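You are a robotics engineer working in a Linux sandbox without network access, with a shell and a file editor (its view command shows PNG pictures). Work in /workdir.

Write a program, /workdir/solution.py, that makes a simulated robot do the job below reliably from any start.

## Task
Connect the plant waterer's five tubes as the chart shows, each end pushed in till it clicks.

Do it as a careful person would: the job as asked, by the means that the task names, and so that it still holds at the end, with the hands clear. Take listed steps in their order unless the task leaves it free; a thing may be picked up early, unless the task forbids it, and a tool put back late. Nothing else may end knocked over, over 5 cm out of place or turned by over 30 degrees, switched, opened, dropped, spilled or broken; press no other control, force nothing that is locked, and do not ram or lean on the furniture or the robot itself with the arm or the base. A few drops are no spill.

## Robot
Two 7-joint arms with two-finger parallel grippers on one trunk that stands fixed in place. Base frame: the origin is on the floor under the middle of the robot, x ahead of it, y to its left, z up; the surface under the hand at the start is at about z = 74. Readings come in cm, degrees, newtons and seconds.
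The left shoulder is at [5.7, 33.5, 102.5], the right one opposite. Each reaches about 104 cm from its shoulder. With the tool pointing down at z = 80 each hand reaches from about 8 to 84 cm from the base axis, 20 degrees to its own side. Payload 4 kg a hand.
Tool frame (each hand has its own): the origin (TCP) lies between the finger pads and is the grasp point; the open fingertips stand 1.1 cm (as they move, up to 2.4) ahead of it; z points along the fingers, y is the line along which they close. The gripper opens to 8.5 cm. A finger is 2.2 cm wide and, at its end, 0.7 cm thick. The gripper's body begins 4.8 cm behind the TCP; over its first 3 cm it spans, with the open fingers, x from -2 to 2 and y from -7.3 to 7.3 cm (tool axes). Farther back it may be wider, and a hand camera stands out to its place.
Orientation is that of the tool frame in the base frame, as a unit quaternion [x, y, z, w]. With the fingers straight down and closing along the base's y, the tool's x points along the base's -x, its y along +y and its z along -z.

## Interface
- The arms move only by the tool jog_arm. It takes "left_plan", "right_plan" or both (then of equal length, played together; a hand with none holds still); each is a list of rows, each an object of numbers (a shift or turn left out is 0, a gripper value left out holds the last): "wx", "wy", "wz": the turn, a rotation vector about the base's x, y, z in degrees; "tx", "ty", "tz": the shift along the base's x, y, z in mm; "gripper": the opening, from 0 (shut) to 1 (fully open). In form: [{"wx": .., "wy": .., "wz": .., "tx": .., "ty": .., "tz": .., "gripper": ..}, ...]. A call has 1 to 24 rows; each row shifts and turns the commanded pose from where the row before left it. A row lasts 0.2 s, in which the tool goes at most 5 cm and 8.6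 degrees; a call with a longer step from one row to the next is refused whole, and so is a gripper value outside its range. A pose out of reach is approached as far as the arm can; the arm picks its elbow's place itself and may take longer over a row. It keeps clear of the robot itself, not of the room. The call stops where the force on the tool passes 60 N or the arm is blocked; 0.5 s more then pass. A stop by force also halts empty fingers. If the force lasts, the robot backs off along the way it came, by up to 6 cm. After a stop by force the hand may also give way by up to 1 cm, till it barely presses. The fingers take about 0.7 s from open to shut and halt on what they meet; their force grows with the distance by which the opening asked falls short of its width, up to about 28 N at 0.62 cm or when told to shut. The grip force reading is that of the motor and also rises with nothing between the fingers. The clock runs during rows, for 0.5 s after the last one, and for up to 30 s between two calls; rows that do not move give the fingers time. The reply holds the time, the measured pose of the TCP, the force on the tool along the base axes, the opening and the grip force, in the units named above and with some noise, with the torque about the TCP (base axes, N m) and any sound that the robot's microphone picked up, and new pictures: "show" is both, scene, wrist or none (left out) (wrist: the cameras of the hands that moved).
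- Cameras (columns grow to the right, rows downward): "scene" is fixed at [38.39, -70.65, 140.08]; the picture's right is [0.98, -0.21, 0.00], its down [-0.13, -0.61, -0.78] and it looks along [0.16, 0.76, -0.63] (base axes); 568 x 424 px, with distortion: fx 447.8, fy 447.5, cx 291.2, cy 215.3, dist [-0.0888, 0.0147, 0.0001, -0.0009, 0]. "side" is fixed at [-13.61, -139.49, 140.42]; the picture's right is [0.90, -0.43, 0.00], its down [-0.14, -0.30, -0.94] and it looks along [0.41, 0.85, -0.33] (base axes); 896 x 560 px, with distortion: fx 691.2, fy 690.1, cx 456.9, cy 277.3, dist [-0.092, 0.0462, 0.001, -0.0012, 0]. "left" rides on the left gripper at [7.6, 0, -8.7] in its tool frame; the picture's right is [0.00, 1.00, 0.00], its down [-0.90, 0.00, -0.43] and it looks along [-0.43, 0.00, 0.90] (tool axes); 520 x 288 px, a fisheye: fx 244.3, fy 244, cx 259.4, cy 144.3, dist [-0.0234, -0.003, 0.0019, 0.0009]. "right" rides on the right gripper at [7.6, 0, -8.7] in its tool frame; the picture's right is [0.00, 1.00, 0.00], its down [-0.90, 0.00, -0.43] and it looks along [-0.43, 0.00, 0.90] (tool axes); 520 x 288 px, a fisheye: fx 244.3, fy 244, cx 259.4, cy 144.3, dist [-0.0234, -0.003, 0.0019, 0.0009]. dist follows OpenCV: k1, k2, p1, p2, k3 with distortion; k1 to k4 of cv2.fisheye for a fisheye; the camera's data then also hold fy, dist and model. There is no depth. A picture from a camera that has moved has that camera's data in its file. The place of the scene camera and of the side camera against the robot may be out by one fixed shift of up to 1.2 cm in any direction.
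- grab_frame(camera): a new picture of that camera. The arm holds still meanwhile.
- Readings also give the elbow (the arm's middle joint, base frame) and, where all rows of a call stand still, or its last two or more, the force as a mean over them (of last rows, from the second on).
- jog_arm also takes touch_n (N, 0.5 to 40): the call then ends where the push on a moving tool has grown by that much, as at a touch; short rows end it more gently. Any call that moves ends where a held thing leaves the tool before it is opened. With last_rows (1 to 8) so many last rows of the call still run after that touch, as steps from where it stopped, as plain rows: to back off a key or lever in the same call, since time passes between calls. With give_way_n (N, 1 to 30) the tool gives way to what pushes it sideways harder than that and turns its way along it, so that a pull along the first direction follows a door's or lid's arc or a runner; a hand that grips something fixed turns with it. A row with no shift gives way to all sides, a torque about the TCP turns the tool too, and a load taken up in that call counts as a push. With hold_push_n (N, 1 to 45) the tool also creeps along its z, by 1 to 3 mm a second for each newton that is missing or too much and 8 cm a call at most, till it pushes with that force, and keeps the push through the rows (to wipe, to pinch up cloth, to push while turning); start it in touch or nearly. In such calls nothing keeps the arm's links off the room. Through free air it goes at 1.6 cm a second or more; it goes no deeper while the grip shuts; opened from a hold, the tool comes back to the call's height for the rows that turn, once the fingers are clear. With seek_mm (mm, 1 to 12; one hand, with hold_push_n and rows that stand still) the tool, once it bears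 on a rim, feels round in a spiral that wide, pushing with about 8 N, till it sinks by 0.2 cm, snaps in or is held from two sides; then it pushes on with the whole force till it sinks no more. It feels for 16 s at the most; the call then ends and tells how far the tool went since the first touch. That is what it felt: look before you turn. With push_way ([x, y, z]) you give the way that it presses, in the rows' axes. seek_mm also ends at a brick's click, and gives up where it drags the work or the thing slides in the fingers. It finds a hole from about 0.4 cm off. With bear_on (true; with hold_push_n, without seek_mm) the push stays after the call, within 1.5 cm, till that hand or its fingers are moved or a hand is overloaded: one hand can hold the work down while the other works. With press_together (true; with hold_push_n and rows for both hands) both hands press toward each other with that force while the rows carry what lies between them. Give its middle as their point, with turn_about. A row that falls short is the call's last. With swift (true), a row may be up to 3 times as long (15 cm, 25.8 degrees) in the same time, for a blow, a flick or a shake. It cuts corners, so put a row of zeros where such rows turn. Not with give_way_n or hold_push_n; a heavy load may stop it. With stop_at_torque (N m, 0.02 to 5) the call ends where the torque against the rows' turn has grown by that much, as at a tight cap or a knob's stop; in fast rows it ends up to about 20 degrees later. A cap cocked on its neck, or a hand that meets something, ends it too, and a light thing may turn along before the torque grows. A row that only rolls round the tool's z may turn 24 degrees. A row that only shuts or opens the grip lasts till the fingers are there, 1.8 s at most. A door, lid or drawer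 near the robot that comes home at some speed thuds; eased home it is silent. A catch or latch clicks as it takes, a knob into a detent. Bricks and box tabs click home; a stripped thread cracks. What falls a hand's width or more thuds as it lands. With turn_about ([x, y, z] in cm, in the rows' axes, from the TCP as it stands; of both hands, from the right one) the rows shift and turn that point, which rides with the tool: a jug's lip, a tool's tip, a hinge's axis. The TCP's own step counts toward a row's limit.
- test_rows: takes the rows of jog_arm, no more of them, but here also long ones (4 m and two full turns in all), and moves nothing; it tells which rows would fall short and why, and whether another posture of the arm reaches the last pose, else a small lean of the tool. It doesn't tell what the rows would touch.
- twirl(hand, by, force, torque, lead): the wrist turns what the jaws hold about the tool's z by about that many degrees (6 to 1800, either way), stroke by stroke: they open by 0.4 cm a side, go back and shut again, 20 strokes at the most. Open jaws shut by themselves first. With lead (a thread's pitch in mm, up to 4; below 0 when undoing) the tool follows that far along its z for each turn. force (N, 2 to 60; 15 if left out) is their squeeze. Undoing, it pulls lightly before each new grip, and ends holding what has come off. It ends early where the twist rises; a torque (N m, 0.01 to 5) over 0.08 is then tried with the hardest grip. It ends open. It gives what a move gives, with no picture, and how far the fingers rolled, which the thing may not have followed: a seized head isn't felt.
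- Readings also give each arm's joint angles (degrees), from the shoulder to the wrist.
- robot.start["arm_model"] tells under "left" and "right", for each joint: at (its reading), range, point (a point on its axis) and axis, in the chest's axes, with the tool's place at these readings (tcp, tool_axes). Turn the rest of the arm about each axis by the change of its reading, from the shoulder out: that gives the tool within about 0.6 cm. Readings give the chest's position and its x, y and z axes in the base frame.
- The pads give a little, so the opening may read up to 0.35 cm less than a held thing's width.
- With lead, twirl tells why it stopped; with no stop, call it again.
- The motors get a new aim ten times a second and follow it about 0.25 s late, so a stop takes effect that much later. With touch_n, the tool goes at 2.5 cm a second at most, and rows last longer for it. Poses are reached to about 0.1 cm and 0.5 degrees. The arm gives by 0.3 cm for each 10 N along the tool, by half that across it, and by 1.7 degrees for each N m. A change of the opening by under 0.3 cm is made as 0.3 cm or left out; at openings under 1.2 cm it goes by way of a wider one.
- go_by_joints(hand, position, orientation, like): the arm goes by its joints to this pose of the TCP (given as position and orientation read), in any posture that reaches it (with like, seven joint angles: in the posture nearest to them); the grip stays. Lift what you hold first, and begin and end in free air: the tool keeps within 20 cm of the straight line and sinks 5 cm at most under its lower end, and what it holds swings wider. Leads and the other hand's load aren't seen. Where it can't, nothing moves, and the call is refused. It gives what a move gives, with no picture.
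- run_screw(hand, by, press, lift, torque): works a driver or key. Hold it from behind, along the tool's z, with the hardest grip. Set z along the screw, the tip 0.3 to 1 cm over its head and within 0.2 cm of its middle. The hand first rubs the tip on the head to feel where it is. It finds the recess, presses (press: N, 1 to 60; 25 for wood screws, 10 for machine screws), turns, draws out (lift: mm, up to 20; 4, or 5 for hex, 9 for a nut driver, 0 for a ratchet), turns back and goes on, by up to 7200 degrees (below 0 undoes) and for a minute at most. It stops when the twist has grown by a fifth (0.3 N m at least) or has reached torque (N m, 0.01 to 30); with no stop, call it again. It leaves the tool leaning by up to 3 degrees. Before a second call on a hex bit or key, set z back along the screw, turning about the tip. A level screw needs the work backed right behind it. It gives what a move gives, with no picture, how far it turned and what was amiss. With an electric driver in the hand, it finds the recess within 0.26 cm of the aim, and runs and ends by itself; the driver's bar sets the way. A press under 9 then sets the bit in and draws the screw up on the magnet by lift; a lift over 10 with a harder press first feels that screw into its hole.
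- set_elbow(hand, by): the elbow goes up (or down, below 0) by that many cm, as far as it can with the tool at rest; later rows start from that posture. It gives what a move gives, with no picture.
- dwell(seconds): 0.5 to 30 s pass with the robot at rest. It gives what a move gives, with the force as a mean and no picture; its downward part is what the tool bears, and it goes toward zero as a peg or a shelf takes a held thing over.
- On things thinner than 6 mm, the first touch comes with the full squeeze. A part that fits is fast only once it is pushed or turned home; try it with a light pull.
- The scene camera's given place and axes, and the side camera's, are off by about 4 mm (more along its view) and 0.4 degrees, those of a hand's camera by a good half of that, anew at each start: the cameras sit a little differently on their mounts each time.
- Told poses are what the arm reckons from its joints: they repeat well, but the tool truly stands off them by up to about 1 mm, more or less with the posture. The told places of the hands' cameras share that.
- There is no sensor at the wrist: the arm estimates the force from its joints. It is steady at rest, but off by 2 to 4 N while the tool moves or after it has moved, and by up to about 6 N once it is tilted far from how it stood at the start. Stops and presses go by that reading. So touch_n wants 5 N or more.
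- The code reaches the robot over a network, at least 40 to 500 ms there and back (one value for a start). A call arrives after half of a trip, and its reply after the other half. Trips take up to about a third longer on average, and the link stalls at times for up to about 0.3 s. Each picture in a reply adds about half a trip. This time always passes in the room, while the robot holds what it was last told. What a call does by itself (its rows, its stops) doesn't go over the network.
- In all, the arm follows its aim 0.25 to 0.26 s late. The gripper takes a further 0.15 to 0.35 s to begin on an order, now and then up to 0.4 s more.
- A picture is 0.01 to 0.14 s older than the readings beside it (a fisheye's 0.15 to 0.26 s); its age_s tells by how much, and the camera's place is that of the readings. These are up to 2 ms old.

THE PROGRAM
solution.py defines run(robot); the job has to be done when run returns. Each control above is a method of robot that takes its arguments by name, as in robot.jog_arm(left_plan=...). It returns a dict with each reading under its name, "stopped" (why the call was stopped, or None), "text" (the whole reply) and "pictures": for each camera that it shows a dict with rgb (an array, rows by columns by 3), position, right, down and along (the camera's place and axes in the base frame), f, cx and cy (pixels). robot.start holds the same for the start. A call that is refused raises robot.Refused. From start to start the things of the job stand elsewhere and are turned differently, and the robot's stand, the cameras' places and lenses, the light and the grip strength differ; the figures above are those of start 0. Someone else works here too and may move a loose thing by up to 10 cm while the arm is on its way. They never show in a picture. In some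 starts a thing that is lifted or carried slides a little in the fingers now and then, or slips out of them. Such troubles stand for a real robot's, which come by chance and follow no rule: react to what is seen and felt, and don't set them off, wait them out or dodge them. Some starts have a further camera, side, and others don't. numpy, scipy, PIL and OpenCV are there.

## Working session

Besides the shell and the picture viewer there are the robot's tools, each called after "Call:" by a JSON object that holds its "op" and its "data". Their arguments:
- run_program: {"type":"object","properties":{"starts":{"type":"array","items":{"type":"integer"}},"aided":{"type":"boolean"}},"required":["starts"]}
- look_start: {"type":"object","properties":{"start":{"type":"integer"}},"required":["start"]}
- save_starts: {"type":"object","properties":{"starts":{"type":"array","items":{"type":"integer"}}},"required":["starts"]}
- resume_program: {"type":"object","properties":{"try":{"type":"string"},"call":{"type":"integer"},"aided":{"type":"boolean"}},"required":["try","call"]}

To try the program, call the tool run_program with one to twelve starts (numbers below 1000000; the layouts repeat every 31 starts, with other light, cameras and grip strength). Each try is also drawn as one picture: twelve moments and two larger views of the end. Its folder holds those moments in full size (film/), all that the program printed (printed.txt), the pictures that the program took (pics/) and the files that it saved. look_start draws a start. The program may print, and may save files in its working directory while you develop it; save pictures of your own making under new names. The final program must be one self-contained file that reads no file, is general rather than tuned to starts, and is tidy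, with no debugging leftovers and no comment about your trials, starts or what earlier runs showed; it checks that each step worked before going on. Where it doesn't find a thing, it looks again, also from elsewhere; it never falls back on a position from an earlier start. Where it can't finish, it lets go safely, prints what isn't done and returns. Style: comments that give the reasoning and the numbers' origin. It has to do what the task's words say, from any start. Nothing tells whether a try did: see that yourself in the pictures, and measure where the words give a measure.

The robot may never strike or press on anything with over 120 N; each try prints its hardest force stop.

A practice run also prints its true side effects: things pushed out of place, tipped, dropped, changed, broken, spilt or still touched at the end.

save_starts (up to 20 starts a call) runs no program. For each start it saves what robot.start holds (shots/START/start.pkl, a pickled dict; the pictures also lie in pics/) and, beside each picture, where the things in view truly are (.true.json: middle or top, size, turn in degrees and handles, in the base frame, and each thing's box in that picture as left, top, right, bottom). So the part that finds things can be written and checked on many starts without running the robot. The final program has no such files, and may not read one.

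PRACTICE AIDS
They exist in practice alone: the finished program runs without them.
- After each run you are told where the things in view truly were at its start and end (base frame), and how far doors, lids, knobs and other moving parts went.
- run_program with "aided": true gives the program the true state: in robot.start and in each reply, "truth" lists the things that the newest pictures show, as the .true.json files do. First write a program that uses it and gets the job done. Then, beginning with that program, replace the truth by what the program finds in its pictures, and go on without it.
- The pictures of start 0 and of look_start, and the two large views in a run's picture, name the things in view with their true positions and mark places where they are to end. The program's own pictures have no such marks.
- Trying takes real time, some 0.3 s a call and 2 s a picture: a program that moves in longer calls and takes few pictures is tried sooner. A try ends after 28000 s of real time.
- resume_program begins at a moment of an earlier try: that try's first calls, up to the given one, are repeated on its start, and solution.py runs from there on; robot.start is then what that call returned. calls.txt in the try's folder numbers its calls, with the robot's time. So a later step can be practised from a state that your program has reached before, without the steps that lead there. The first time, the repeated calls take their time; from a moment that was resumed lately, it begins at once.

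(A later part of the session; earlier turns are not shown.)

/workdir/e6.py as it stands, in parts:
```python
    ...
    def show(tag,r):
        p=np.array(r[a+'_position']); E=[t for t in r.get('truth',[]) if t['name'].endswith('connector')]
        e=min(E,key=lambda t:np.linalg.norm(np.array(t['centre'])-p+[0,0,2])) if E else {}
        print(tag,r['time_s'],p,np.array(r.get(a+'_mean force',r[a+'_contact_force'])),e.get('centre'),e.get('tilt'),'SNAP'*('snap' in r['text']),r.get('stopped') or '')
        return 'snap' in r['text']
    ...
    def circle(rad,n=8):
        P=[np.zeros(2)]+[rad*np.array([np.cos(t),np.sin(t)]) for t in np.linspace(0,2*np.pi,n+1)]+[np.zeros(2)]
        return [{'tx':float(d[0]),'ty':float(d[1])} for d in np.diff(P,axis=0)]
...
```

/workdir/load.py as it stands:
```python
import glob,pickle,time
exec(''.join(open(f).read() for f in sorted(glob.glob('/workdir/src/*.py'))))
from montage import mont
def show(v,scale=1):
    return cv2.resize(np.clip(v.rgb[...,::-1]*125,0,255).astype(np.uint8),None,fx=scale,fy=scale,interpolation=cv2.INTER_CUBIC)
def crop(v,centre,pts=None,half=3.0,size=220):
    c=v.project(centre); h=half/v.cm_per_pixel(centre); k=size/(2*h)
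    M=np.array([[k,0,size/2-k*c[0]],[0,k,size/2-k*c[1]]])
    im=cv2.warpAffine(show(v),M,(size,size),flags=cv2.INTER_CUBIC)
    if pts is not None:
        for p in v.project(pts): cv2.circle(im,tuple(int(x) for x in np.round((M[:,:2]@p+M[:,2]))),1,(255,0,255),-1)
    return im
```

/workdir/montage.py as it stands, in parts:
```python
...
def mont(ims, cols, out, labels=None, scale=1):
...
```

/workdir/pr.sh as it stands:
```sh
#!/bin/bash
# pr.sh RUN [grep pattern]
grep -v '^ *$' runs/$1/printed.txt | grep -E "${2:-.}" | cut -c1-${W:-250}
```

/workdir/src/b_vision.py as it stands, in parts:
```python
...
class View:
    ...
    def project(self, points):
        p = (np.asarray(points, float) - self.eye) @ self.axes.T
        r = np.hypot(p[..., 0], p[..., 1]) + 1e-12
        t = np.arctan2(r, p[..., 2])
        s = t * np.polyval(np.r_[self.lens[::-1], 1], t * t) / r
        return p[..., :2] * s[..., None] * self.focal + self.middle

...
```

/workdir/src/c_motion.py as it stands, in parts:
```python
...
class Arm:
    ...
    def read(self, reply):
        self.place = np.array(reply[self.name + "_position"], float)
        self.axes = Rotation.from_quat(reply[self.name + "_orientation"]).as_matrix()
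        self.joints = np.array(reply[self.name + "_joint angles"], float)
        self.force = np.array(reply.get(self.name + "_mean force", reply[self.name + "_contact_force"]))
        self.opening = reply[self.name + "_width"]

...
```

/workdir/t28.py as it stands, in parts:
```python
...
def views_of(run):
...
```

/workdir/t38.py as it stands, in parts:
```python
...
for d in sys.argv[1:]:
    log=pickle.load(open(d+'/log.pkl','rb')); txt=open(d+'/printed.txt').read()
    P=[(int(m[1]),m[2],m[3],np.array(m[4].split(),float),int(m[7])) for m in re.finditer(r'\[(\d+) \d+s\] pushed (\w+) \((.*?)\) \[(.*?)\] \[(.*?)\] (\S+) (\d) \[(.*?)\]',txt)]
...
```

```bash
cd /workdir && grep -h "pushed" runs/024*/printed.txt | grep -c "(0.12, 0, 0)"; for d in runs/024*; do grep -H "pushed" $d/printed.txt | awk '{print}' | grep -vE "\(0.12, 0, 0\).* 1\.[0-9]+ 1 " | sed 's/runs.024_//; s/printed.txt//' | cut -c1-150; done
```

```text
99
start100/:[149 315s] pushed right (0.12, 0, 0) [-0.06  0.03 -0.08] [ 0.6  1.1 -0.8] 1.35 0 [ 0.15 -0.09  2.2 ]
start100/:[152 321s] pushed right (0.4, 0, 0) [-0.32 -0.01 -0.05] [0.8 1.4 0.1] 1.35 0 [ 0.15 -0.05  2.11]
start100/:[155 328s] pushed right (-0.15, 0, 0) [ 0.18 -0.   -0.98] [ 1.9  3.7 -0.9] 1.35 1 [ 0.17 -0.14  2.17]
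start100/:[376 807s] pushed right (0.12, 0, 0) [-0.14 -0.01 -0.72] [ 0.6  3.8 -0.4] 1.4 0 [-0.08 -0.12  2.17]
start100/:[377 811s] pushed right (0.12, 0, 0.5) [-0.65  0.   -1.16] [ 1.2  1.6 -1.7] 1.4 0 [-0.65 -0.05  2.07]
start100/:[378 814s] pushed right (0.12, 0, -0.5) [-0.42 -0.02 -1.56] [ 3.4  4.  -4.5] 1.4 1 [-0.62 -0.12  1.92]
start101/:[154 330s] pushed left (0.12, 0, 0) [ 0.04  0.18 -0.75] [ 3.4 -0.1 -0.9] 1.4 0 [ 0.21 -0.    2.16]
start101/:[155 333s] pushed left (0.12, 0, 0.5) [ 0.04  0.17 -0.79] [1.2 1.2 1.7] 1.4 0 [0.16 0.02 2.16]
start101/:[156 336s] pushed left (0.12, 0, -0.5) [ 0.15 -0.03 -0.97] [ 1.4 -1.1 -0.4] 1.4 1 [0.17 0.03 2.18]
start103/:[226 451s] pushed right (0.12, 0, 0) [-0.07 -0.05 -0.09] [-0.6 -0.6  0.5] 1.4 0 [0.21 0.01 2.09]
start103/:[229 456s] pushed right (0.4, 0, 0) [-0.15 -0.32 -0.06] [-0.7  0.8 -0.5] 1.4 0 [0.2  0.02 2.01]
start103/:[232 462s] pushed right (-0.15, 0, 0) [-0.17  0.19 -0.99] [-1.1  0.4  0.7] 1.4 1 [0.24 0.01 2.07]
start103/:[304 601s] pushed left (0.12, 0, 0) [-0.14 -0.04 -0.04] [ 2.8  0.6 -0.3] 1.4 0 [0.2  0.01 2.05]
start103/:[307 606s] pushed left (0.4, 0, 0) [-0.32 -0.09 -0.03] [ 2.5 -0.4 -0.4] 1.4 0 [ 0.24 -0.01  2.05]
start103/:[310 613s] pushed left (-0.15, 0, 0) [ 0.12  0.08 -0.98] [ 3.8 -1.6  1.1] 1.4 1 [0.29 0.01 2.07]
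start103/:[312 617s] pushed right (0.12, 0, 0) [ 0.05 -0.07 -0.04] [-1.4  1.6  0. ] 1.4 0 [ 0.15 -0.03  2.16]
start103/:[315 621s] pushed right (0.4, 0, 0) [-0.03 -0.29 -0.  ] [-1.2  1.3 -0.8] 1.4 0 [ 0.1  -0.    2.12]
start103/:[318 627s] pushed right (-0.15, 0, 0) [-0.05  0.14 -0.98] [-0.4  0.4 -0.1] 1.4 1 [ 0.14 -0.04  2.13]
start107/:[150 334s] pushed right (0.12, 0, 0) [-0.16  0.07 -0.49] [ 1.6 -0.1  2.2] 1.39 0 [ 0.23 -0.01  2.05]
start107/:[151 337s] pushed right (0.12, 0, 0.5) [-0.28  0.09 -0.53] [ 0.5 -0.9  3.6] 1.39 0 [ 0.16 -0.01  2.06]
start107/:[152 340s] pushed right (0.12, 0, -0.5) [-0.1   0.05 -0.56] [1.7 0.9 1.3] 1.39 0 [0.25 0.02 2.08]
start107/:[155 345s] pushed right (0.4, 0, 0) [-0.41  0.18 -0.07] [-1.3 -1.4  4.4] 1.39 0 [ 0.15 -0.02  2.02]
start107/:[158 351s] pushed right (-0.15, 0, 0) [-0.07  0.04 -0.1 ] [-3.5  0.   4.2] 1.39 0 [0.21 0.03 2.06]
start107/:[161 357s] pushed right (0.12, 0.25, 0) [-0.13 -0.19 -0.1 ] [-0.6 -0.7  2.3] 1.39 0 [ 0.25 -0.06  2.03]
start107/:[164 364s] pushed right (0.12, -0.25, 0) [-0.05  0.07 -0.97] [ 3.3 -1.3  2.5] 1.39 1 [ 0.2  -0.01  1.98]
start107/:[312 688s] pushed right (0.12, 0, 0) [-0.01 -0.19  0.05] [-1.8 -1.2  1.9] 1.36 0 [ 0.24 -0.03  2.13]
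start107/:[315 694s] pushed right (0.4, 0, 0) [-0.17 -0.44  0.04] [-0.2 -1.9  3.1] 1.36 0 [ 0.28 -0.01  2.09]
start107/:[318 700s] pushed right (-0.15, 0, 0) [-0.02  0.13 -0.88] [ 0.5 -0.3  1.3] 1.36 1 [ 0.28 -0.04  2.19]
start112/:[225 486s] pushed left (0.12, 0, 0) [-0.05  0.03 -0.45] [ 2.3 -3.5  0.6] 1.39 0 [0.34 0.14 2.15]
start112/:[226 489s] pushed left (0.12, 0, 0.5) [-0.52  0.01 -0.72] [-0.9 -2.3 -1.8] 1.39 0 [-0.03  0.13  1.97]
start112/:[227 491s] pushed left (0.12, 0, -0.5) [-0.32 -0.   -0.98] [-0.9 -3.2 -5.2] 1.39 0 [-0.09  0.12  1.93]
start112/:[230 499s] pushed left (0.4, 0, 0) [-0.51 -0.09 -1.26] [-0.8 -2.6 -1.3] 1.39 1 [-0.13  0.11  1.86]
start112/:[407 826s] pushed right (0.12, 0, 0) [-0.24  0.02 -0.65] [-0.8  4.4 -1.2] 1.39 0 [-0.02 -0.05  2.07]
start112/:[408 830s] pushed right (0.12, 0, 0.5) [-0.67 -0.01 -0.96] [-0.6  1.9  0.9] 1.39 0 [-0.44 -0.    1.99]
start112/:[409 832s] pushed right (0.12, 0, -0.5) [-0.62  0.03 -0.94] [-0.6  1.7  0.1] 1.39 0 [-0.53 -0.02  1.97]
start112/:[412 839s] pushed right (0.4, 0, 0) [-0.59 -0.01 -0.87] [-2.9  1.6  0.8] 1.39 0 [-0.51  0.    1.9 ]
start112/:[413 842s] pushed right (0.4, 0, 0.5) [-0.67 -0.02 -0.92] [-3.4  1.6  1. ] 1.39 0 [-0.59 -0.05  1.92]
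start112/:[414 844s] pushed right (0.4, 0, -0.5) [-0.64  0.01 -0.91] [-2.2  2.1  0.6] 1.39 0 [-0.57 -0.05  1.92]
start112/:[417 851s] pushed right (-0.15, 0, 0) [ 0.06 -0.02 -0.52] [-2.7  0.9  2.7] 1.39 0 [-0.52  0.    1.97]
start112/:[418 856s] pushed right (-0.15, 0, 0.5) [-1.29 -0.09 -1.64] [-2.2  1.9  0.8] 1.39 0 [-0.52 -0.05  1.7 ]
start112/:[419 858s] pushed right (-0.15, 0, -0.5) [-1.25 -0.04 -1.66] [-3.5  3.3  1.1] 1.39 0 [-0.52  0.02  1.69]
start112/:[422 866s] pushed right (0.12, 0.25, 0) [-0.77 -0.56 -1.56] [-3.7  1.3  1.7] 1.35 0 [-0.5   0.04  1.66]
start112/:[423 869s] pushed right (0.12, 0.25, 0.5) [-0.86 -0.59 -1.67] [-2.7  1.6 -0.3] 1.35 0 [-0.5   0.02  1.65]
start112/:[424 872s] pushed right (0.12, 0.25, -0.5) [-0.84 -0.52 -1.69] [-3.6  0.7  1.8] 1.35 0 [-0.58 -0.03  1.69]
start112/:[427 880s] pushed right (0.12, -0.25, 0) [-0.7  -0.1  -1.67] [-4.8  2.   2. ] 1.35 0 [-0.52 -0.03  1.66]
start112/:[428 883s] pushed right (0.12, -0.25, 0.5) [-0.77 -0.11 -1.72] [-2.6  2.9  0.8] 1.35 0 [-0.59  0.01  1.66]
start112/:[429 886s] pushed right (0.12, -0.25, -0.5) [-0.73 -0.02 -1.77] [-2.3  2.6 -0.2] 1.35 0 [-0.61  0.05  1.6 ]
start112/:[432 894s] pushed right (0.65, 0, 0) [-1.   -0.41 -1.71] [-2.5  2.1  0.5] 1.35 0 [-0.59  0.    1.66]
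start112/:[433 897s] pushed right (0.65, 0, 0.5) [-1.05 -0.49 -1.77] [-2.2  3.3  0.1] 1.35 0 [-0.58  0.03  1.6 ]
start112/:[434 899s] pushed right (0.65, 0, -0.5) [-0.98 -0.43 -1.78] [-2.   2.5  1.6] 1.35 0 [-0.63 -0.01  1.62]
start112/:[437 907s] pushed right (-0.4, 0, 0) [ 0.24 -0.22 -1.21] [-3.5  2.2  0.8] 1.35 0 [-0.68  0.03  1.6 ]
start112/:[438 910s] pushed right (-0.4, 0, 0.5) [ 0.18 -0.22 -1.2 ] [-2.7  2.4  1.3] 1.35 0 [-0.63  0.    1.59]
start112/:[439 912s] pushed right (-0.4, 0, -0.5) [ 0.18 -0.19 -1.2 ] [-3.6  1.6  1.9] 1.35 0 [-0.63 -0.01  1.59]
start18/:[295 596s] pushed right (0.12, 0, 0) [-0.16 -0.05 -0.74] [-3.1 -1.  -1.8] 1.39 0 [ 0.37 -0.05  2.07]
start18/:[296 599s] pushed right (0.12, 0, 0.5) [-0.24 -0.12 -0.76] [-3.   0.6  1.4] 1.39 0 [0.37 0.01 2.04]
start18/:[297 602s] pushed right (0.12, 0, -0.5) [-0.22  0.04 -0.97] [-1.7  4.4  0.7] 1.39 1 [0.32 0.03 2.05]
start96/:[79 151s] pushed left (0.12, 0, 0) [ 0.03  0.09 -0.78] [1.4 1.1 2.2] 1.4 0 [0.22 0.   2.01]
start96/:[80 154s] pushed left (0.12, 0, 0.5) [ 0.04  0.12 -0.85] [1.6 1.3 0.9] 1.4 0 [0.1  0.01 2.03]
start96/:[81 158s] pushed left (0.12, 0, -0.5) [ 0.18 -0.15 -1.14] [2.9 0.4 0.4] 1.4 1 [0.14 0.03 2.  ]
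start96/:[151 286s] pushed right (0.12, 0, 0) [-0.05  0.03 -0.61] [3.1 1.6 3.5] 1.4 0 [ 0.23 -0.02  2.08]
start96/:[152 291s] pushed right (0.12, 0, 0.5) [-2.09 -0.26 -2.51] [2.5 0.4 3.2] 0.0 0 [-2.87  0.22  1.82]
start96/:[348 762s] pushed right (0.12, 0, 0) [-0.1   0.04 -0.63] [ 2.6 -0.7  3.6] 1.4 0 [ 0.12 -0.01  2.01]
start96/:[349 766s] pushed right (0.12, 0, 0.5) [-0.89  0.05 -1.37] [ 3.4  0.9 -1.2] 1.4 0 [-0.85  0.05  1.72]
start96/:[350 769s] pushed right (0.12, 0, -0.5) [-0.36  0.11 -1.55] [-0.6  2.   0.1] 1.4 0 [-0.93  0.01  1.68]
start96/:[353 777s] pushed right (0.4, 0, 0) [-0.47 -0.11 -1.53] [2.6 1.1 2.4] 1.36 0 [-1.29 -0.04  1.57]
start96/:[354 781s] pushed right (0.4, 0, 0.5) [-1.95 -0.22 -2.53] [ 1.2 -0.7  2.2] 0.0 0 [-7.4   8.32 12.42]
start98/:[221 468s] pushed left (0.12, 0, 0) [-0.12 -0.03 -0.79] [-2.5  0.6 -3.6] 1.39 0 [0.17 0.02 2.08]
start98/:[222 471s] pushed left (0.12, 0, 0.5) [ 0.06  0.   -0.81] [-2.2  3.3 -1.3] 1.39 0 [ 0.15 -0.06  2.07]
start98/:[223 474s] pushed left (0.12, 0, -0.5) [ 0.29 -0.03 -1.05] [-0.2 -0.8 -0.2] 1.36 1 [ 0.12 -0.04  2.04]
start98/:[298 627s] pushed right (0.12, 0, 0) [ 0.03 -0.1  -0.09] [1.3 1.7 0.4] 1.39 0 [ 0.14 -0.    2.01]
start98/:[301 632s] pushed right (0.4, 0, 0) [-0.09 -0.37 -0.08] [0.9 1.4 0.9] 1.39 0 [ 0.15 -0.04  2.01]
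start98/:[304 639s] pushed right (-0.15, 0, 0) [-0.04  0.13 -1.04] [1.7 2.1 0.3] 1.39 1 [0.19 0.01 2.03]
```

```bash
cd /workdir && W=250 ./pr.sh 024_start112 | awk '/DONE green/{f=1} f' | grep -E "took|port|hover|swap|viewed|close|over" | head -24 | sed 's/F\[[^]]*\]//g; s/q\[[^]]*\]//g'
```

```text
[336 711s] viewed l [ 51.09  13.14 121.35]  w1.35  | r [ 41.62  -0.95 112.57]  w8.51  [-0.23 -0.04  1.89]
[340 721s] close [ 56.55   3.96 101.65] [ 0.1   0.29 -0.95] 0.69 true [ 0.15 -0.06  0.25]
[344 726s] took r [ 55.45   3.35 103.29]  w1.39  [0.25 0.   2.  ] true [0.01 0.02 1.95]
[345 729s] swap l [ 46.83   5.11 107.5 ]  w1.35  | r [ 39.53  -5.7  117.45]  w1.39  [ 0.03 -0.01  1.95]
[353 747s] viewed l [ 42.69   4.25 112.47]  w8.48  | r [ 39.56  -5.71 117.43]  w1.39  [-0.04  0.    1.93]
[357 753s] close [ 46.54  -1.05 104.02] [-0.28 -0.02 -0.96] 0.81 true [ 0.06  0.05 -0.12]
[361 759s] took l [ 47.1   -0.07 105.8 ]  w1.39  [ 0.3  -0.    2.02] true [0.41 0.02 2.13]
[363 763s] over l [ 56.53  28.31 103.99]  w1.39  | r [ 38.23  10.04 106.91]  w1.39  [ 0.4  -0.    2.15] [ 0.03 -0.07  1.97]
[373 772s] port [41.59 10.28 79.6 ] [42.03 10.34 79.73] 0.88 slide -0.43
[375 778s] swap l [ 49.83   9.77 117.47]  w1.39  | r [ 39.93   1.26 107.45]  w1.39  [ 0.33 -0.03  2.09]
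[383 790s] viewed l [ 49.81   9.76 117.47]  w1.39  | r [ 40.91  -2.51 112.47]  w8.51  [ 0.34 -0.01  2.09]
[387 799s] close [47.74  2.56 97.67] [ 0.11  0.35 -0.93] 0.78 true [ 0.16  0.14 -0.17]
[391 805s] took r [46.55  1.9  99.21]  w1.39  [0.14 0.   2.01] true [ 0.2  -0.04  2.28]
[393 808s] over l [ 56.54  28.25 103.92]  w1.39  | r [ 38.47  10.18 106.8 ]  w1.39  [ 0.32 -0.02  2.12] [0.18 0.01 2.33]
[403 817s] port [42.03 10.34 79.6 ] [42.09 10.34 79.65] 0.84 slide 0.05
[403 817s] port [56.8 24.9 85.2] [56.46 24.82 85.12] 0.99 slide -0.05
[406 822s] hover l [56.39 25.87 89.41]  w1.39  | r [40.83 10.26 83.79]  w1.39  [ 0.4  -0.07  2.06] [ 0.19 -0.02  2.3 ]
[441 918s] swap l [ 49.79   9.78 117.38]  w1.39  | r [ 39.95   1.27 107.4 ]  w1.35  [0.3 0.  2.2]
[449 929s] viewed l [ 49.76   9.81 117.41]  w1.39  | r [ 40.98  -2.51 112.45]  w8.51  [ 0.39 -0.06  2.14]
[454 935s] viewed l [ 49.73   9.8  117.39]  w1.39  | r [ 40.93  -2.58 112.45]  w8.51  [ 0.3  -0.05  2.11]
[458 947s] close [46.36  5.02 97.72] [ 0.55  0.59 -0.59] 0.83 true [ 0.24 -0.02 -0.02]
[462 952s] took r [44.49  4.14 98.34]  w1.45  [0.33 0.   2.13] true [0.31 0.05 2.83]
[464 956s] over l [ 56.24  28.2  104.  ]  w1.39  | r [ 38.67  10.15 107.06]  w1.45  [ 0.28 -0.03  2.13] [0.32 0.12 2.88]
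[474 965s] port [42.09 10.34 79.6 ] [42.02 10.31 79.65] 0.83 slide -0.5
```

```bash
cd /workdir && cat t37.py; python3 - <<'E'
import pickle
log=pickle.load(open('/workdir/runs/024_start96/log.pkl','rb'))
for i in (150,151,152,153):
    n,k,r=log[i]; print(i,n,r['right_position'],r['right_ft_torque'],[ {a:b for a,b in t.items() if a!='box'} for t in r.get('truth',[]) if t['name']=='yellow tube connector' or 'tube' not in t['name']])
print(log[151][2]['text'])
E
```

```text
import sys,re,pickle,glob,numpy as np
from scipy.spatial.transform import Rotation
np.set_printoptions(precision=2,suppress=True,linewidth=200)
R={}
for d in sys.argv[1:]:
    log=pickle.load(open(d+'/log.pkl','rb')); txt=open(d+'/printed.txt').read()
    for m in re.finditer(r'\[(\d+) \d+s\] pushed (\w+) \((0, 0)\) \[(.*?)\] \[(.*?)\] (\S+) (\d) \[(.*?)\]',txt):
        i=int(m[1]); a=m[2]
        def near(r):
            p=np.array(r[a+'_position']); return min((t for t in r['truth'] if 'connector' in t['name']),key=lambda t:np.linalg.norm(t['centre']-p))
        def tip(r): return np.array(r[a+'_position'])+Rotation.from_quat(r[a+'_orientation']).apply([1.39,0,3.74])
        r0,r1=log[i-1][2],log[i][2]; post=np.array(m[4].split(),float); pre=post-(tip(r1)-tip(r0))
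        az=Rotation.from_quat(r0[a+'_orientation']).apply([1,0,0]); role='near' if az[0]<-0.6 else 'far'
        row=int(re.search(r'row (\d+)',r1['stopped'])[1]) if r1['stopped'] else 99
        t0,t1=near(r0),near(r1)
        R.setdefault((role,a),[]).append(np.r_[pre,post,int(m[7]),t0['tilt'],t1['tilt'],row,np.array(t1['centre'][:2])-t0['centre'][:2],r1['time_s']-r0['time_s']])
for k,v in R.items():
    v=np.array(v); ok=v[:,6]>0
    print(k,len(v),'ok',ok.sum()); print('  mean',v[ok].mean(0)); print('  sd  ',v[ok].std(0))
    for r in v[~ok]: print('  fail',r)
150 jog_arm [49.14, -2.1, 83.85] [0.05, 0.47, 0.25] [{'name': 'yellow tube connector', 'centre': [50.1, -2.1, 82.0], 'size': [1.4, 1.4, 4.2], 'yaw': 64.0, 'tilt': 2, 'foot_top_z': [79.9, 84.1]}, {'name': 'yellow tube connector', 'centre': [62.5, 3.5, 84.2], 'size': [1.4, 1.4, 4.2], 'yaw': 39.0, 'tilt': 0, 'foot_top_z': [82.1, 86.3]}, {'name': 'drip pump', 'centre': [49.1, -2.1, 76.8], 'size': [20.0, 8.0, 5.6], 'yaw': -88.0, 'tilt': 0, 'foot_top_z': [74.0, 79.6]}]
151 jog_arm [49.15, -2.11, 82.91] [-0.03, 0.59, 0.06] [{'name': 'yellow tube connector', 'centre': [50.2, -2.1, 81.1], 'size': [1.4, 1.4, 4.2], 'yaw': 63.0, 'tilt': 4, 'foot_top_z': [79.0, 83.3]}, {'name': 'yellow tube connector', 'centre': [62.5, 3.5, 84.2], 'size': [1.4, 1.4, 4.2], 'yaw': 39.0, 'tilt': 0, 'foot_top_z': [82.1, 86.3]}, {'name': 'drip pump', 'centre': [49.1, -2.1, 76.8], 'size': [20.0, 8.0, 5.6], 'yaw': -88.0, 'tilt': 0, 'foot_top_z': [74.0, 79.6]}]
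152 jog_arm [47.02, -2.44, 80.98] [0.12, 0.45, 0.0] [{'name': 'yellow tube connector', 'centre': [50.4, -2.2, 81.3], 'size': [1.4, 1.4, 4.2], 'yaw': 59.0, 'tilt': 5, 'foot_top_z': [79.1, 83.4]}, {'name': 'yellow tube connector', 'centre': [62.5, 3.5, 84.2], 'size': [1.4, 1.4, 4.2], 'yaw': 39.0, 'tilt': 0, 'foot_top_z': [82.1, 86.3]}, {'name': 'drip pump', 'centre': [49.1, -2.1, 76.8], 'size': [20.0, 8.0, 5.6], 'yaw': -88.0, 'tilt': 0, 'foot_top_z': [74.0, 79.6]}]
153 jog_arm [47.12, -2.38, 80.98] [0.11, 0.36, 0.05] [{'name': 'yellow tube connector', 'centre': [50.4, -2.2, 81.3], 'size': [1.4, 1.4, 4.2], 'yaw': 59.0, 'tilt': 5, 'foot_top_z': [79.1, 83.4]}, {'name': 'yellow tube connector', 'centre': [62.5, 3.5, 84.2], 'size': [1.4, 1.4, 4.2], 'yaw': 39.0, 'tilt': 0, 'foot_top_z': [82.1, 86.3]}, {'name': 'drip pump', 'centre': [49.1, -2.1, 76.8], 'size': [20.0, 8.0, 5.6], 'yaw': -88.0, 'tilt': 0, 'foot_top_z': [74.0, 79.6]}]
time_s: 286.3
left_position: [62.1, 4.43, 86.13]
left_orientation: [0.532, 0.793, -0.166, 0.247]
left_contact_force: [1.4, 2.7, 1.7]
left_ft_torque: [0.02, 0.32, 0.11]
left_width: 1.4
left_finger_force: 23.9
left_joint angles: [-11.9, 52.0, -45.6, 90.6, 15.9, 25.6, -138.7]
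left_elbow: [38.0, 40.5, 128.8]
right_position: [49.15, -2.11, 82.91]
right_orientation: [0.0, 0.95, 0.007, 0.312]
right_contact_force: [3.1, 1.6, 3.5]
right_ft_torque: [-0.03, 0.59, 0.06]
right_width: 1.4
right_finger_force: 23.4
right_joint angles: [22.6, 45.7, -41.6, 115.5, 96.8, 53.7, 48.8]
right_elbow: [33.79, -22.2, 132.2]
right joints allow a turn about the tool's z of: [230.0, -120.0]
chest position: [-0.0, -0.01, 102.47]
chest axes: [[1.0, 0.0, 0.0], [0.0, 1.0, 0.0], [0.0, 0.0, 1.0]]
stopped in row 17 (right hand): the force on the tool changed by as much as was asked; the commanded pose now lies on the row's line, as far along as the tool got
```

```bash
cd /workdir && cat > t48.py <<'E'
import sys,re,pickle,glob,numpy as np
from scipy.spatial.transform import Rotation
np.set_printoptions(precision=2,suppress=True,linewidth=200)
R={}
for d in sys.argv[1:]:
    log=pickle.load(open(d+'/log.pkl','rb')); txt=open(d+'/printed.txt').read()
    P=[(int(m[1]),m[2],m[3],np.array(m[4].split(),float),int(m[7])) for m in re.finditer(r'\[(\d+) \d+s\] pushed (\w+) \((.*?)\) \[(.*?)\] \[(.*?)\] (\S+) (\d) \[(.*?)\]',txt)]
    for n,(i,a,sh,post,ok) in enumerate(P):
        if sh not in ('0, 0','0.12, 0, 0','0, 0, 0'): continue
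        def near(r,p): return min((t for t in r['truth'] if 'connector' in t['name']),key=lambda t:np.linalg.norm(t['centre']-p))
        def tip(r): return np.array(r[a+'_position'])+Rotation.from_quat(r[a+'_orientation']).apply([1.39,0,3.74])
        r0,r1=log[i-1][2],log[i][2]
        fin=[p for p in P[n:n+22] if p[1]==a and p[4] and p[0]-i<36]
        if not fin: continue
        t0,t1=near(r0,tip(r0)),near(r1,tip(r0)); t2=near(log[fin[0][0]+1][2],tip(r0))
        az=Rotation.from_quat(r0[a+'_orientation']).apply([1,0,0])*[1,1,0]; az/=np.linalg.norm(az); role='near' if az[0]<-0.6 else 'far'
        F=np.column_stack([az,np.cross([0,0,1],az)*(1 if a=='left' else -1),[0,0,1]])
        row=int(re.search(r'row (\d+)',r1['stopped'])[1]) if r1['stopped'] else 99
        R.setdefault(role,[]).append(np.r_[ok,(np.array(t0['centre'])-t2['centre'])@F,(np.array(t1['centre'])-t2['centre'])@F,t0['tilt'],t1['tilt'],(tip(r1)-tip(r0))@F,row,r0[a+'_finger_force'],int(d.split('start')[1])])
print('ok | hover-seated back side z | after back side z | tilt0 tilt1 | tool moved | row grip start')
for k,v in R.items():
    v=np.array(v); ok=v[:,0]>0
    print(k,len(v),'ok',ok.sum()); print('  mean',v[ok].mean(0)); print('  sd  ',v[ok].std(0))
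    for r in v[~ok]: print('  fail',r)
E
python3 t48.py runs/024*; python3 t48.py runs/015* runs/017*
```

```text
ok | hover-seated back side z | after back side z | tilt0 tilt1 | tool moved | row grip start
near 48 ok 42
  mean [ 1.    0.12  0.01  1.25  0.07 -0.03  0.    0.79  3.38 -0.09 -0.   -1.31 19.07 32.89 84.33]
  sd   [ 0.    0.09  0.08  0.09  0.06  0.05  0.    0.86  1.54  0.07  0.06  0.11  1.53  7.3  36.8 ]
  fail [  0.     0.3    0.1    1.4    0.2    0.1    0.9    0.     0.    -0.15   0.02  -0.43  15.    26.4  100.  ]
  fail [  0.    -0.     0.1    1.1    0.     0.     0.3    0.     6.     0.    -0.06  -1.03  20.    26.9  100.  ]
  fail [  0.     0.31   0.05   1.3    0.2   -0.03   1.     0.     1.    -0.09   0.01  -0.39  14.    32.5  103.  ]
  fail [  0.     0.1   -0.02   1.1    0.1   -0.02   0.4    0.     5.    -0.03  -0.02  -0.76  17.    26.3  107.  ]
  fail [  0.    -0.2    0.01   1.2   -0.3   -0.09   0.3    1.     4.    -0.12  -0.04  -0.85  15.    27.   112.  ]
  fail [ 0.    0.3   0.1   1.3   0.3   0.    0.2   1.    7.   -0.    0.01 -1.08 17.   27.1  98.  ]
far 48 ok 41
  mean [ 1.    0.06 -0.06  1.27  0.01 -0.02 -0.    0.71  2.9  -0.07  0.01 -1.28 18.78 32.46 86.24]
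  sd   [ 0.    0.06  0.07  0.07  0.05  0.04  0.02  0.97  1.43  0.05  0.06  0.06  1.67  7.13 35.9 ]
  fail [  0.     0.22   0.03   1.3    0.22   0.03   0.2    1.     5.    -0.    -0.08  -1.1   17.    29.9  101.  ]
  fail [  0.     0.16  -0.15   1.4    0.16  -0.15   0.9    0.     1.    -0.05   0.04  -0.48  12.    33.   103.  ]
  fail [  0.     0.17  -0.15   1.3    0.17  -0.15   0.9    1.     1.    -0.06   0.02  -0.38  11.    32.7  103.  ]
  fail [  0.     0.31  -0.04   1.3    0.27  -0.13   1.     2.     2.     0.    -0.06  -0.3   12.    27.4  107.  ]
  fail [ 0.    0.11 -0.26  1.4   0.05 -0.13  0.2   0.    5.   -0.12  0.1  -1.17 17.   44.7  18.  ]
  fail [ 0.    0.22  0.02  1.3   0.22  0.02  0.3   1.    7.   -0.07 -0.02 -1.11 21.   24.4  96.  ]
  fail [ 0.    0.16 -0.16  1.4   0.16 -0.16  1.    3.    3.   -0.1  -0.06 -0.41 12.   26.7  98.  ]
ok | hover-seated back side z | after back side z | tilt0 tilt1 | tool moved | row grip start
near 100 ok 92
  mean [ 1.    0.03 -0.    1.33  0.01 -0.   -0.    0.99  0.95 -0.04  0.01 -1.32 14.83 29.42 60.41]
  sd   [ 0.    0.07  0.06  0.1   0.03  0.01  0.02  1.15  1.06  0.06  0.06  0.08  8.84  3.98 47.59]
  fail [ 0.    0.3  -0.01  1.3   0.4   0.08  0.9   1.    1.    0.1   0.04 -0.49 10.   28.    0.  ]
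  fail [ 0.    0.2   0.09  1.3   0.3   0.09  1.    0.    0.    0.06  0.02 -0.37  9.   28.6  13.  ]
  fail [ 0.   -0.1  -0.01  1.2   0.    0.    0.9   0.    3.   -0.03 -0.02 -0.36 11.   25.7  15.  ]
  fail [ 0.   -0.21  0.08  1.2   0.    0.    0.9   1.    2.    0.15 -0.01 -0.34 10.   26.9   6.  ]
  fail [  0.    -0.2   -0.     1.3   -0.1   -0.     0.9    0.     1.     0.11  -0.06  -0.43  10.    30.3  101.  ]
  fail [  0.    -0.09  -0.11   1.2    0.     0.     0.9    1.     1.     0.11   0.1   -0.27   9.    27.2  112.  ]
  fail [  0.    -0.5   -0.1    1.3   -0.6   -0.1    0.3    0.     6.    -0.17   0.02  -1.01  13.    29.1  121.  ]
  fail [ 0.   -0.4  -0.    1.3  -0.5  -0.    0.4   0.    6.   -0.22  0.08 -0.96 14.   30.1  94.  ]
far 99 ok 96
  mean [ 1.    0.04  0.02  1.32  0.    0.01 -0.    0.82  0.82 -0.05 -0.02 -1.3  17.25 29.45 59.23]
  sd   [ 0.    0.08  0.07  0.1   0.02  0.03  0.01  0.84  0.87  0.07  0.06  0.09 17.07  3.91 47.82]
  fail [ 0.   -0.23  0.22  1.3  -0.27  0.13  0.2   4.    2.   -0.09 -0.   -1.02 12.   25.5  15.  ]
  fail [  0.    -0.09   0.04   1.2   -0.18   0.09   0.3    1.     1.    -0.08   0.02  -0.97  12.    27.   100.  ]
  fail [  0.    -0.26  -0.11   1.4   -0.35  -0.07   0.4    2.     5.    -0.14  -0.02  -1.    13.    28.3  121.  ]
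```

```bash
cd /workdir && grep -l seek_mm *.py src/*.py; for d in runs/015* runs/017*; do grep -H "pushed" $d/printed.txt | grep -vE "\(0, 0\).* 1\.[0-9]+ 1 " | sed 's/runs.01._//; s/printed.txt//' | cut -c1-150; done | head -60
```

```text
t23.py
start0/:[346 588s] pushed right (0, 0) [-0.14  0.04 -0.22] [-1.7 -0.2 -0.2] 1.36 0 [0.11 0.05 1.58]
start0/:[348 592s] pushed right (0.3, 0) [-0.22 -0.03 -0.2 ] [ 0.2  0.9 -1. ] 1.36 0 [0.13 0.02 1.59]
start0/:[350 596s] pushed right (-0.3, 0) [ 0.32  0.01 -1.06] [-0.7  0.9  0.4] 1.36 1 [ 0.18 -0.01  1.6 ]
start10/:[70 116s] pushed right (0, 0) [ 0.25  0.09 -1.09] [2.9 1.3 5.2] 1.4 0 [0.26 0.12 1.3 ]
start10/:[72 120s] pushed right (0.3, 0) [-0.33 -0.17 -1.08] [3.9 1.9 4.1] 1.4 0 [0.31 0.17 1.28]
start13/:[346 623s] pushed left (0, 0) [-0.03 -0.03 -0.07] [-1.8 -1.9  2.6] 1.39 0 [0.29 0.   1.65]
start13/:[348 626s] pushed left (0.3, 0) [-0.34 -0.03 -0.05] [-1.7 -1.4  3.3] 1.39 0 [0.29 0.   1.68]
start13/:[350 630s] pushed left (-0.3, 0) [ 0.26  0.07 -0.99] [-1.8 -1.6  4.1] 1.39 1 [ 0.34 -0.    1.72]
start15/:[208 392s] pushed left (0, 0) [ 0.09  0.01 -0.04] [-1.7  1.5  2.6] 1.4 0 [0.08 0.14 1.92]
start15/:[210 397s] pushed left (0.3, 0) [-0.04  0.07 -0.94] [2.2 0.6 1.9] 1.4 1 [0.06 0.08 1.93]
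start15/:[281 526s] pushed right (0, 0) [ 0.02  0.06 -0.72] [-0.8 -0.1 -2. ] 1.35 0 [ 0.17 -0.03  1.99]
start15/:[283 530s] pushed right (0.3, 0) [ 0.   -0.23 -0.96] [-0.4  0.9  0.4] 1.35 1 [ 0.15 -0.05  1.94]
start6/:[208 351s] pushed left (0, 0) [-0.13  0.02 -0.07] [-3.1  2.8  1.3] 1.39 0 [0.12 0.   1.88]
start6/:[210 355s] pushed left (0.3, 0) [-0.18  0.02 -0.91] [-0.3  2.   0.6] 1.39 1 [ 0.1  -0.    1.95]
start100/:[382 920s] pushed right (0, 0) [ 0.02  0.11 -0.51] [-2.6  1.6 -0.1] 1.4 0 [ 0.32 -0.11  1.82]
start100/:[384 924s] pushed right (0.3, 0) [-0.12 -0.13 -0.85] [-2.5  1.6 -3.5] 1.4 1 [ 0.26 -0.12  1.82]
start101/:[291 597s] pushed left (0, 0) [-0.08  0.09 -0.02] [0.1 3.3 1.3] 1.4 0 [ 0.05 -0.03  2.12]
start101/:[293 601s] pushed left (0.3, 0) [-0.08  0.09 -0.89] [ 1.1  2.7 -0.5] 1.4 1 [0.13 0.04 2.1 ]
start112/:[74 139s] pushed right (0, 0) [-0.11  0.09  0.09] [-3.2  1.4  1.6] 1.39 0 [ 0.2  -0.04  2.18]
start112/:[76 143s] pushed right (0.3, 0) [-0.09  0.08 -0.78] [-1.3  3.7  1.2] 1.39 1 [ 0.23 -0.01  2.19]
start121/:[113 243s] pushed right (0, 0) [ 0.16  0.06 -0.59] [ 0.1  1.8 -0.2] 1.41 0 [0.05 0.07 2.1 ]
start121/:[115 247s] pushed right (0.3, 0) [-0.5   0.16 -0.95] [ 0.2  4.3 -7.6] 1.41 1 [0.   0.07 2.05]
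start121/:[329 683s] pushed right (0, 0) [ 0.09  0.18 -0.59] [-1.8  1.3 -0.4] 1.41 0 [ 0.15 -0.01  2.17]
start121/:[331 687s] pushed right (0.3, 0) [-0.14 -0.12 -1.19] [-1.   4.3 -3. ] 1.41 1 [ 0.04 -0.03  2.02]
start94/:[362 755s] pushed right (0, 0) [ 0.18  0.07 -0.58] [ 2.  -1.5  1.5] 1.4 0 [ 0.12 -0.05  2.09]
start94/:[364 759s] pushed right (0.3, 0) [-0.35  0.06 -1.05] [3.  1.  0.2] 1.4 1 [ 0.06 -0.03  2.04]
start96/:[216 429s] pushed left (0, 0) [ 0.06  0.06 -0.11] [-0.1  5.7  1.2] 1.4 0 [ 0.07 -0.    2.02]
start96/:[218 433s] pushed left (0.3, 0) [-0.21 -0.09 -0.11] [ 0.9  3.6 -1.9] 1.4 0 [0.03 0.03 1.93]
start96/:[220 437s] pushed left (-0.3, 0) [ 0.21  0.09 -0.56] [ 1.2  2.5 -1.1] 1.4 0 [ 0.06 -0.05  1.97]
start96/:[222 440s] pushed left (0, 0.25) [ 0.19  0.08 -0.55] [ 1.5  3.4 -1.5] 1.4 0 [ 0.08 -0.02  1.97]
start96/:[224 444s] pushed left (0, -0.25) [ 0.14  0.08 -0.61] [ 3.3  0.7 -1.4] 1.4 0 [0.06 0.04 1.9 ]
start96/:[226 448s] pushed left (0.55, 0) [-0.57  0.06 -0.59] [ 1.9  1.6 -0.8] 1.4 0 [ 0.08 -0.01  1.91]
start96/:[228 451s] pushed left (-0.55, 0) [ 0.32 -0.02 -0.54] [-2.   1.  -0.4] 1.4 0 [ 0.04 -0.04  1.89]
start96/:[262 498s] pushed left (0, 0) [ 0.19  0.03 -0.17] [ 1.9  4.2 -0.3] 1.4 0 [-0.01 -0.03  1.99]
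start96/:[264 502s] pushed left (0.3, 0) [-0.45 -0.14 -0.14] [1.3 3.2 0.4] 1.4 0 [ 0.01 -0.05  2.01]
start96/:[266 506s] pushed left (-0.3, 0) [ 0.32  0.08 -0.36] [1.7 4.1 1.2] 1.4 0 [0.03 0.01 1.97]
start96/:[268 510s] pushed left (0, 0.25) [ 0.29  0.08 -0.48] [ 2.3  3.5 -0.2] 1.4 0 [-0.02 -0.06  1.98]
start96/:[270 513s] pushed left (0, -0.25) [ 0.18  0.08 -0.49] [ 3.2  0.3 -1.2] 1.4 0 [-0.02  0.01  1.98]
start96/:[272 517s] pushed left (0.55, 0) [-0.32  0.05 -0.55] [ 1.7  3.  -0.7] 1.4 0 [-0.07 -0.05  1.94]
start96/:[274 521s] pushed left (-0.55, 0) [ 0.89 -0.01 -0.59] [3.3 2.3 1.2] 1.4 0 [-0.21  0.01  1.87]
start98/:[76 154s] pushed left (0, 0) [ 0.02  0.04 -0.09] [-1.7  3.  -0.4] 1.39 0 [ 0.27 -0.02  1.5 ]
start98/:[78 158s] pushed left (0.3, 0) [-0.06  0.21 -0.08] [-0.4  1.9  0.4] 1.39 0 [ 0.29 -0.03  1.5 ]
start98/:[80 162s] pushed left (-0.3, 0) [ 0.12 -0.35 -0.34] [-1.5  1.7 -0.2] 1.39 0 [ 0.29 -0.01  1.55]
start98/:[82 166s] pushed left (0, 0.25) [-0.1  -0.15 -0.32] [-0.3 -0.2  0.5] 1.39 0 [ 0.29 -0.02  1.58]
start98/:[84 169s] pushed left (0, -0.25) [-0.07  0.05 -0.31] [-2.2 -0.2  2. ] 1.39 0 [ 0.27 -0.06  1.49]
start98/:[86 173s] pushed left (0.55, 0) [-0.06  0.56 -0.53] [-0.3  0.4 -0.2] 1.36 0 [ 0.23 -0.04  1.48]
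start98/:[88 177s] pushed left (-0.55, 0) [ 0.33 -0.28 -0.46] [-0.7  4.1 -1.8] 1.39 0 [ 0.25 -0.06  1.56]
start98/:[105 206s] pushed left (0, 0) [ 0.09 -0.23 -0.62] [ 2.7  0.3 -0.1] 1.36 0 [ 0.26 -0.02  1.58]
start98/:[107 210s] pushed left (0.3, 0) [-0.13  0.4  -0.59] [ 0.4 -1.2 -0.3] 1.36 0 [ 0.2  -0.03  1.55]
start98/:[109 213s] pushed left (-0.3, 0) [ 0.08  0.09 -0.58] [-4.2  4.2  0.8] 1.36 0 [ 0.24 -0.04  1.54]
start98/:[111 217s] pushed left (0, 0.25) [-0.04 -0.03 -0.62] [-1.5  1.8 -1.6] 1.36 0 [ 0.3  -0.09  1.57]
start98/:[113 220s] pushed left (0, -0.25) [ 0.05 -0.02 -0.62] [-3.3  1.8 -1.1] 1.36 0 [ 0.27 -0.09  1.58]
start98/:[115 224s] pushed left (0.55, 0) [ 0.01  0.43 -0.64] [-2.6  0.2 -1.7] 1.36 0 [ 0.3  -0.04  1.55]
start98/:[117 228s] pushed left (-0.55, 0) [ 0.37 -0.1  -0.76] [-2.9  5.  -0.5] 1.36 0 [ 0.24 -0.02  1.57]
start98/:[132 250s] pushed left (0, 0) [ 0.02 -0.11 -0.51] [-0.7  1.3  1.1] 1.36 0 [ 0.29 -0.08  1.58]
start98/:[134 253s] pushed left (0.3, 0) [-0.06  0.19 -0.51] [-0.9 -0.3 -1.2] 1.36 0 [ 0.3  -0.01  1.58]
start98/:[136 257s] pushed left (-0.3, 0) [ 0.12  0.07 -0.53] [-2.4  3.2  0.3] 1.36 0 [ 0.33 -0.07  1.54]
start98/:[138 261s] pushed left (0, 0.25) [-0.02 -0.04 -0.51] [-1.   5.3 -0.9] 1.36 0 [ 0.32 -0.02  1.57]
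start98/:[140 265s] pushed left (0, -0.25) [ 0.02 -0.07 -0.52] [-0.8  3.5 -0.5] 1.36 0 [ 0.27 -0.09  1.59]
start98/:[142 268s] pushed left (0.55, 0) [-0.17  0.25 -0.48] [ 0.  -2.  -0.3] 1.36 0 [0.33 0.01 1.6 ]
```

```bash
cd /workdir && cat > t49.py <<'E'
# whole pictures with the true plugs marked: RUN:call:colour
from t28 import *
ims=[];L=[];C={}
for a in sys.argv[1:]:
    run,j,col=a.split(':'); j=int(j)
    if run not in C: C[run]=views_of(run)
    log,txt,V=C[run]
    i=[i for i in sorted(V) if i<=j][-1]; v=V[i](); im=show(v)
    T=[t for t in v.truth if t['name']==col+' tube connector']
    print(a,[(t['centre'],t['tilt']) for t in T])
    for t in T: cv2.circle(im,tuple(int(x) for x in v.project(t['centre'])),16,(255,0,255),1)
    ims.append(im); L.append(f'{run[4:]} {i}')
mont(ims,2 if len(ims)<7 else 3,'tmp/a.png',L,1)
E
python3 t49.py 024_start96:162:yellow 024_start96:424:blue 024_start96:489:blue 024_start96:531:blue 024_start112:340:black 024_start112:449:black 024_start112:484:black 024_start112:496:black 024_start112:548:black
```

```text
024_start96:162:yellow [([45.5, 6.5, 92.3], 15), ([49.7, 10.2, 115.3], 39)]
024_start96:424:blue [([47.4, 33.8, 74.7], 90), ([46.8, 31.2, 74.7], 90)]
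024_start96:489:blue [([47.4, 33.8, 74.7], 90), ([46.8, 31.2, 74.7], 90)]
024_start96:531:blue [([47.4, 33.8, 74.7], 90), ([46.8, 31.2, 74.7], 90)]
024_start112:340:black [([51.2, 12.4, 119.6], 62), ([56.7, 3.9, 101.9], 18)]
024_start112:449:black [([49.6, 10.3, 115.3], 41), ([46.6, 5.0, 97.7], 54)]
024_start112:484:black [([49.6, 10.2, 115.4], 44), ([48.5, 3.2, 96.3], 50)]
024_start112:496:black [([49.6, 10.3, 115.4], 44), ([48.5, 3.2, 96.3], 50)]
024_start112:548:black [([56.8, 6.3, 100.2], 103), ([49.9, 8.9, 115.7], 39)]
```

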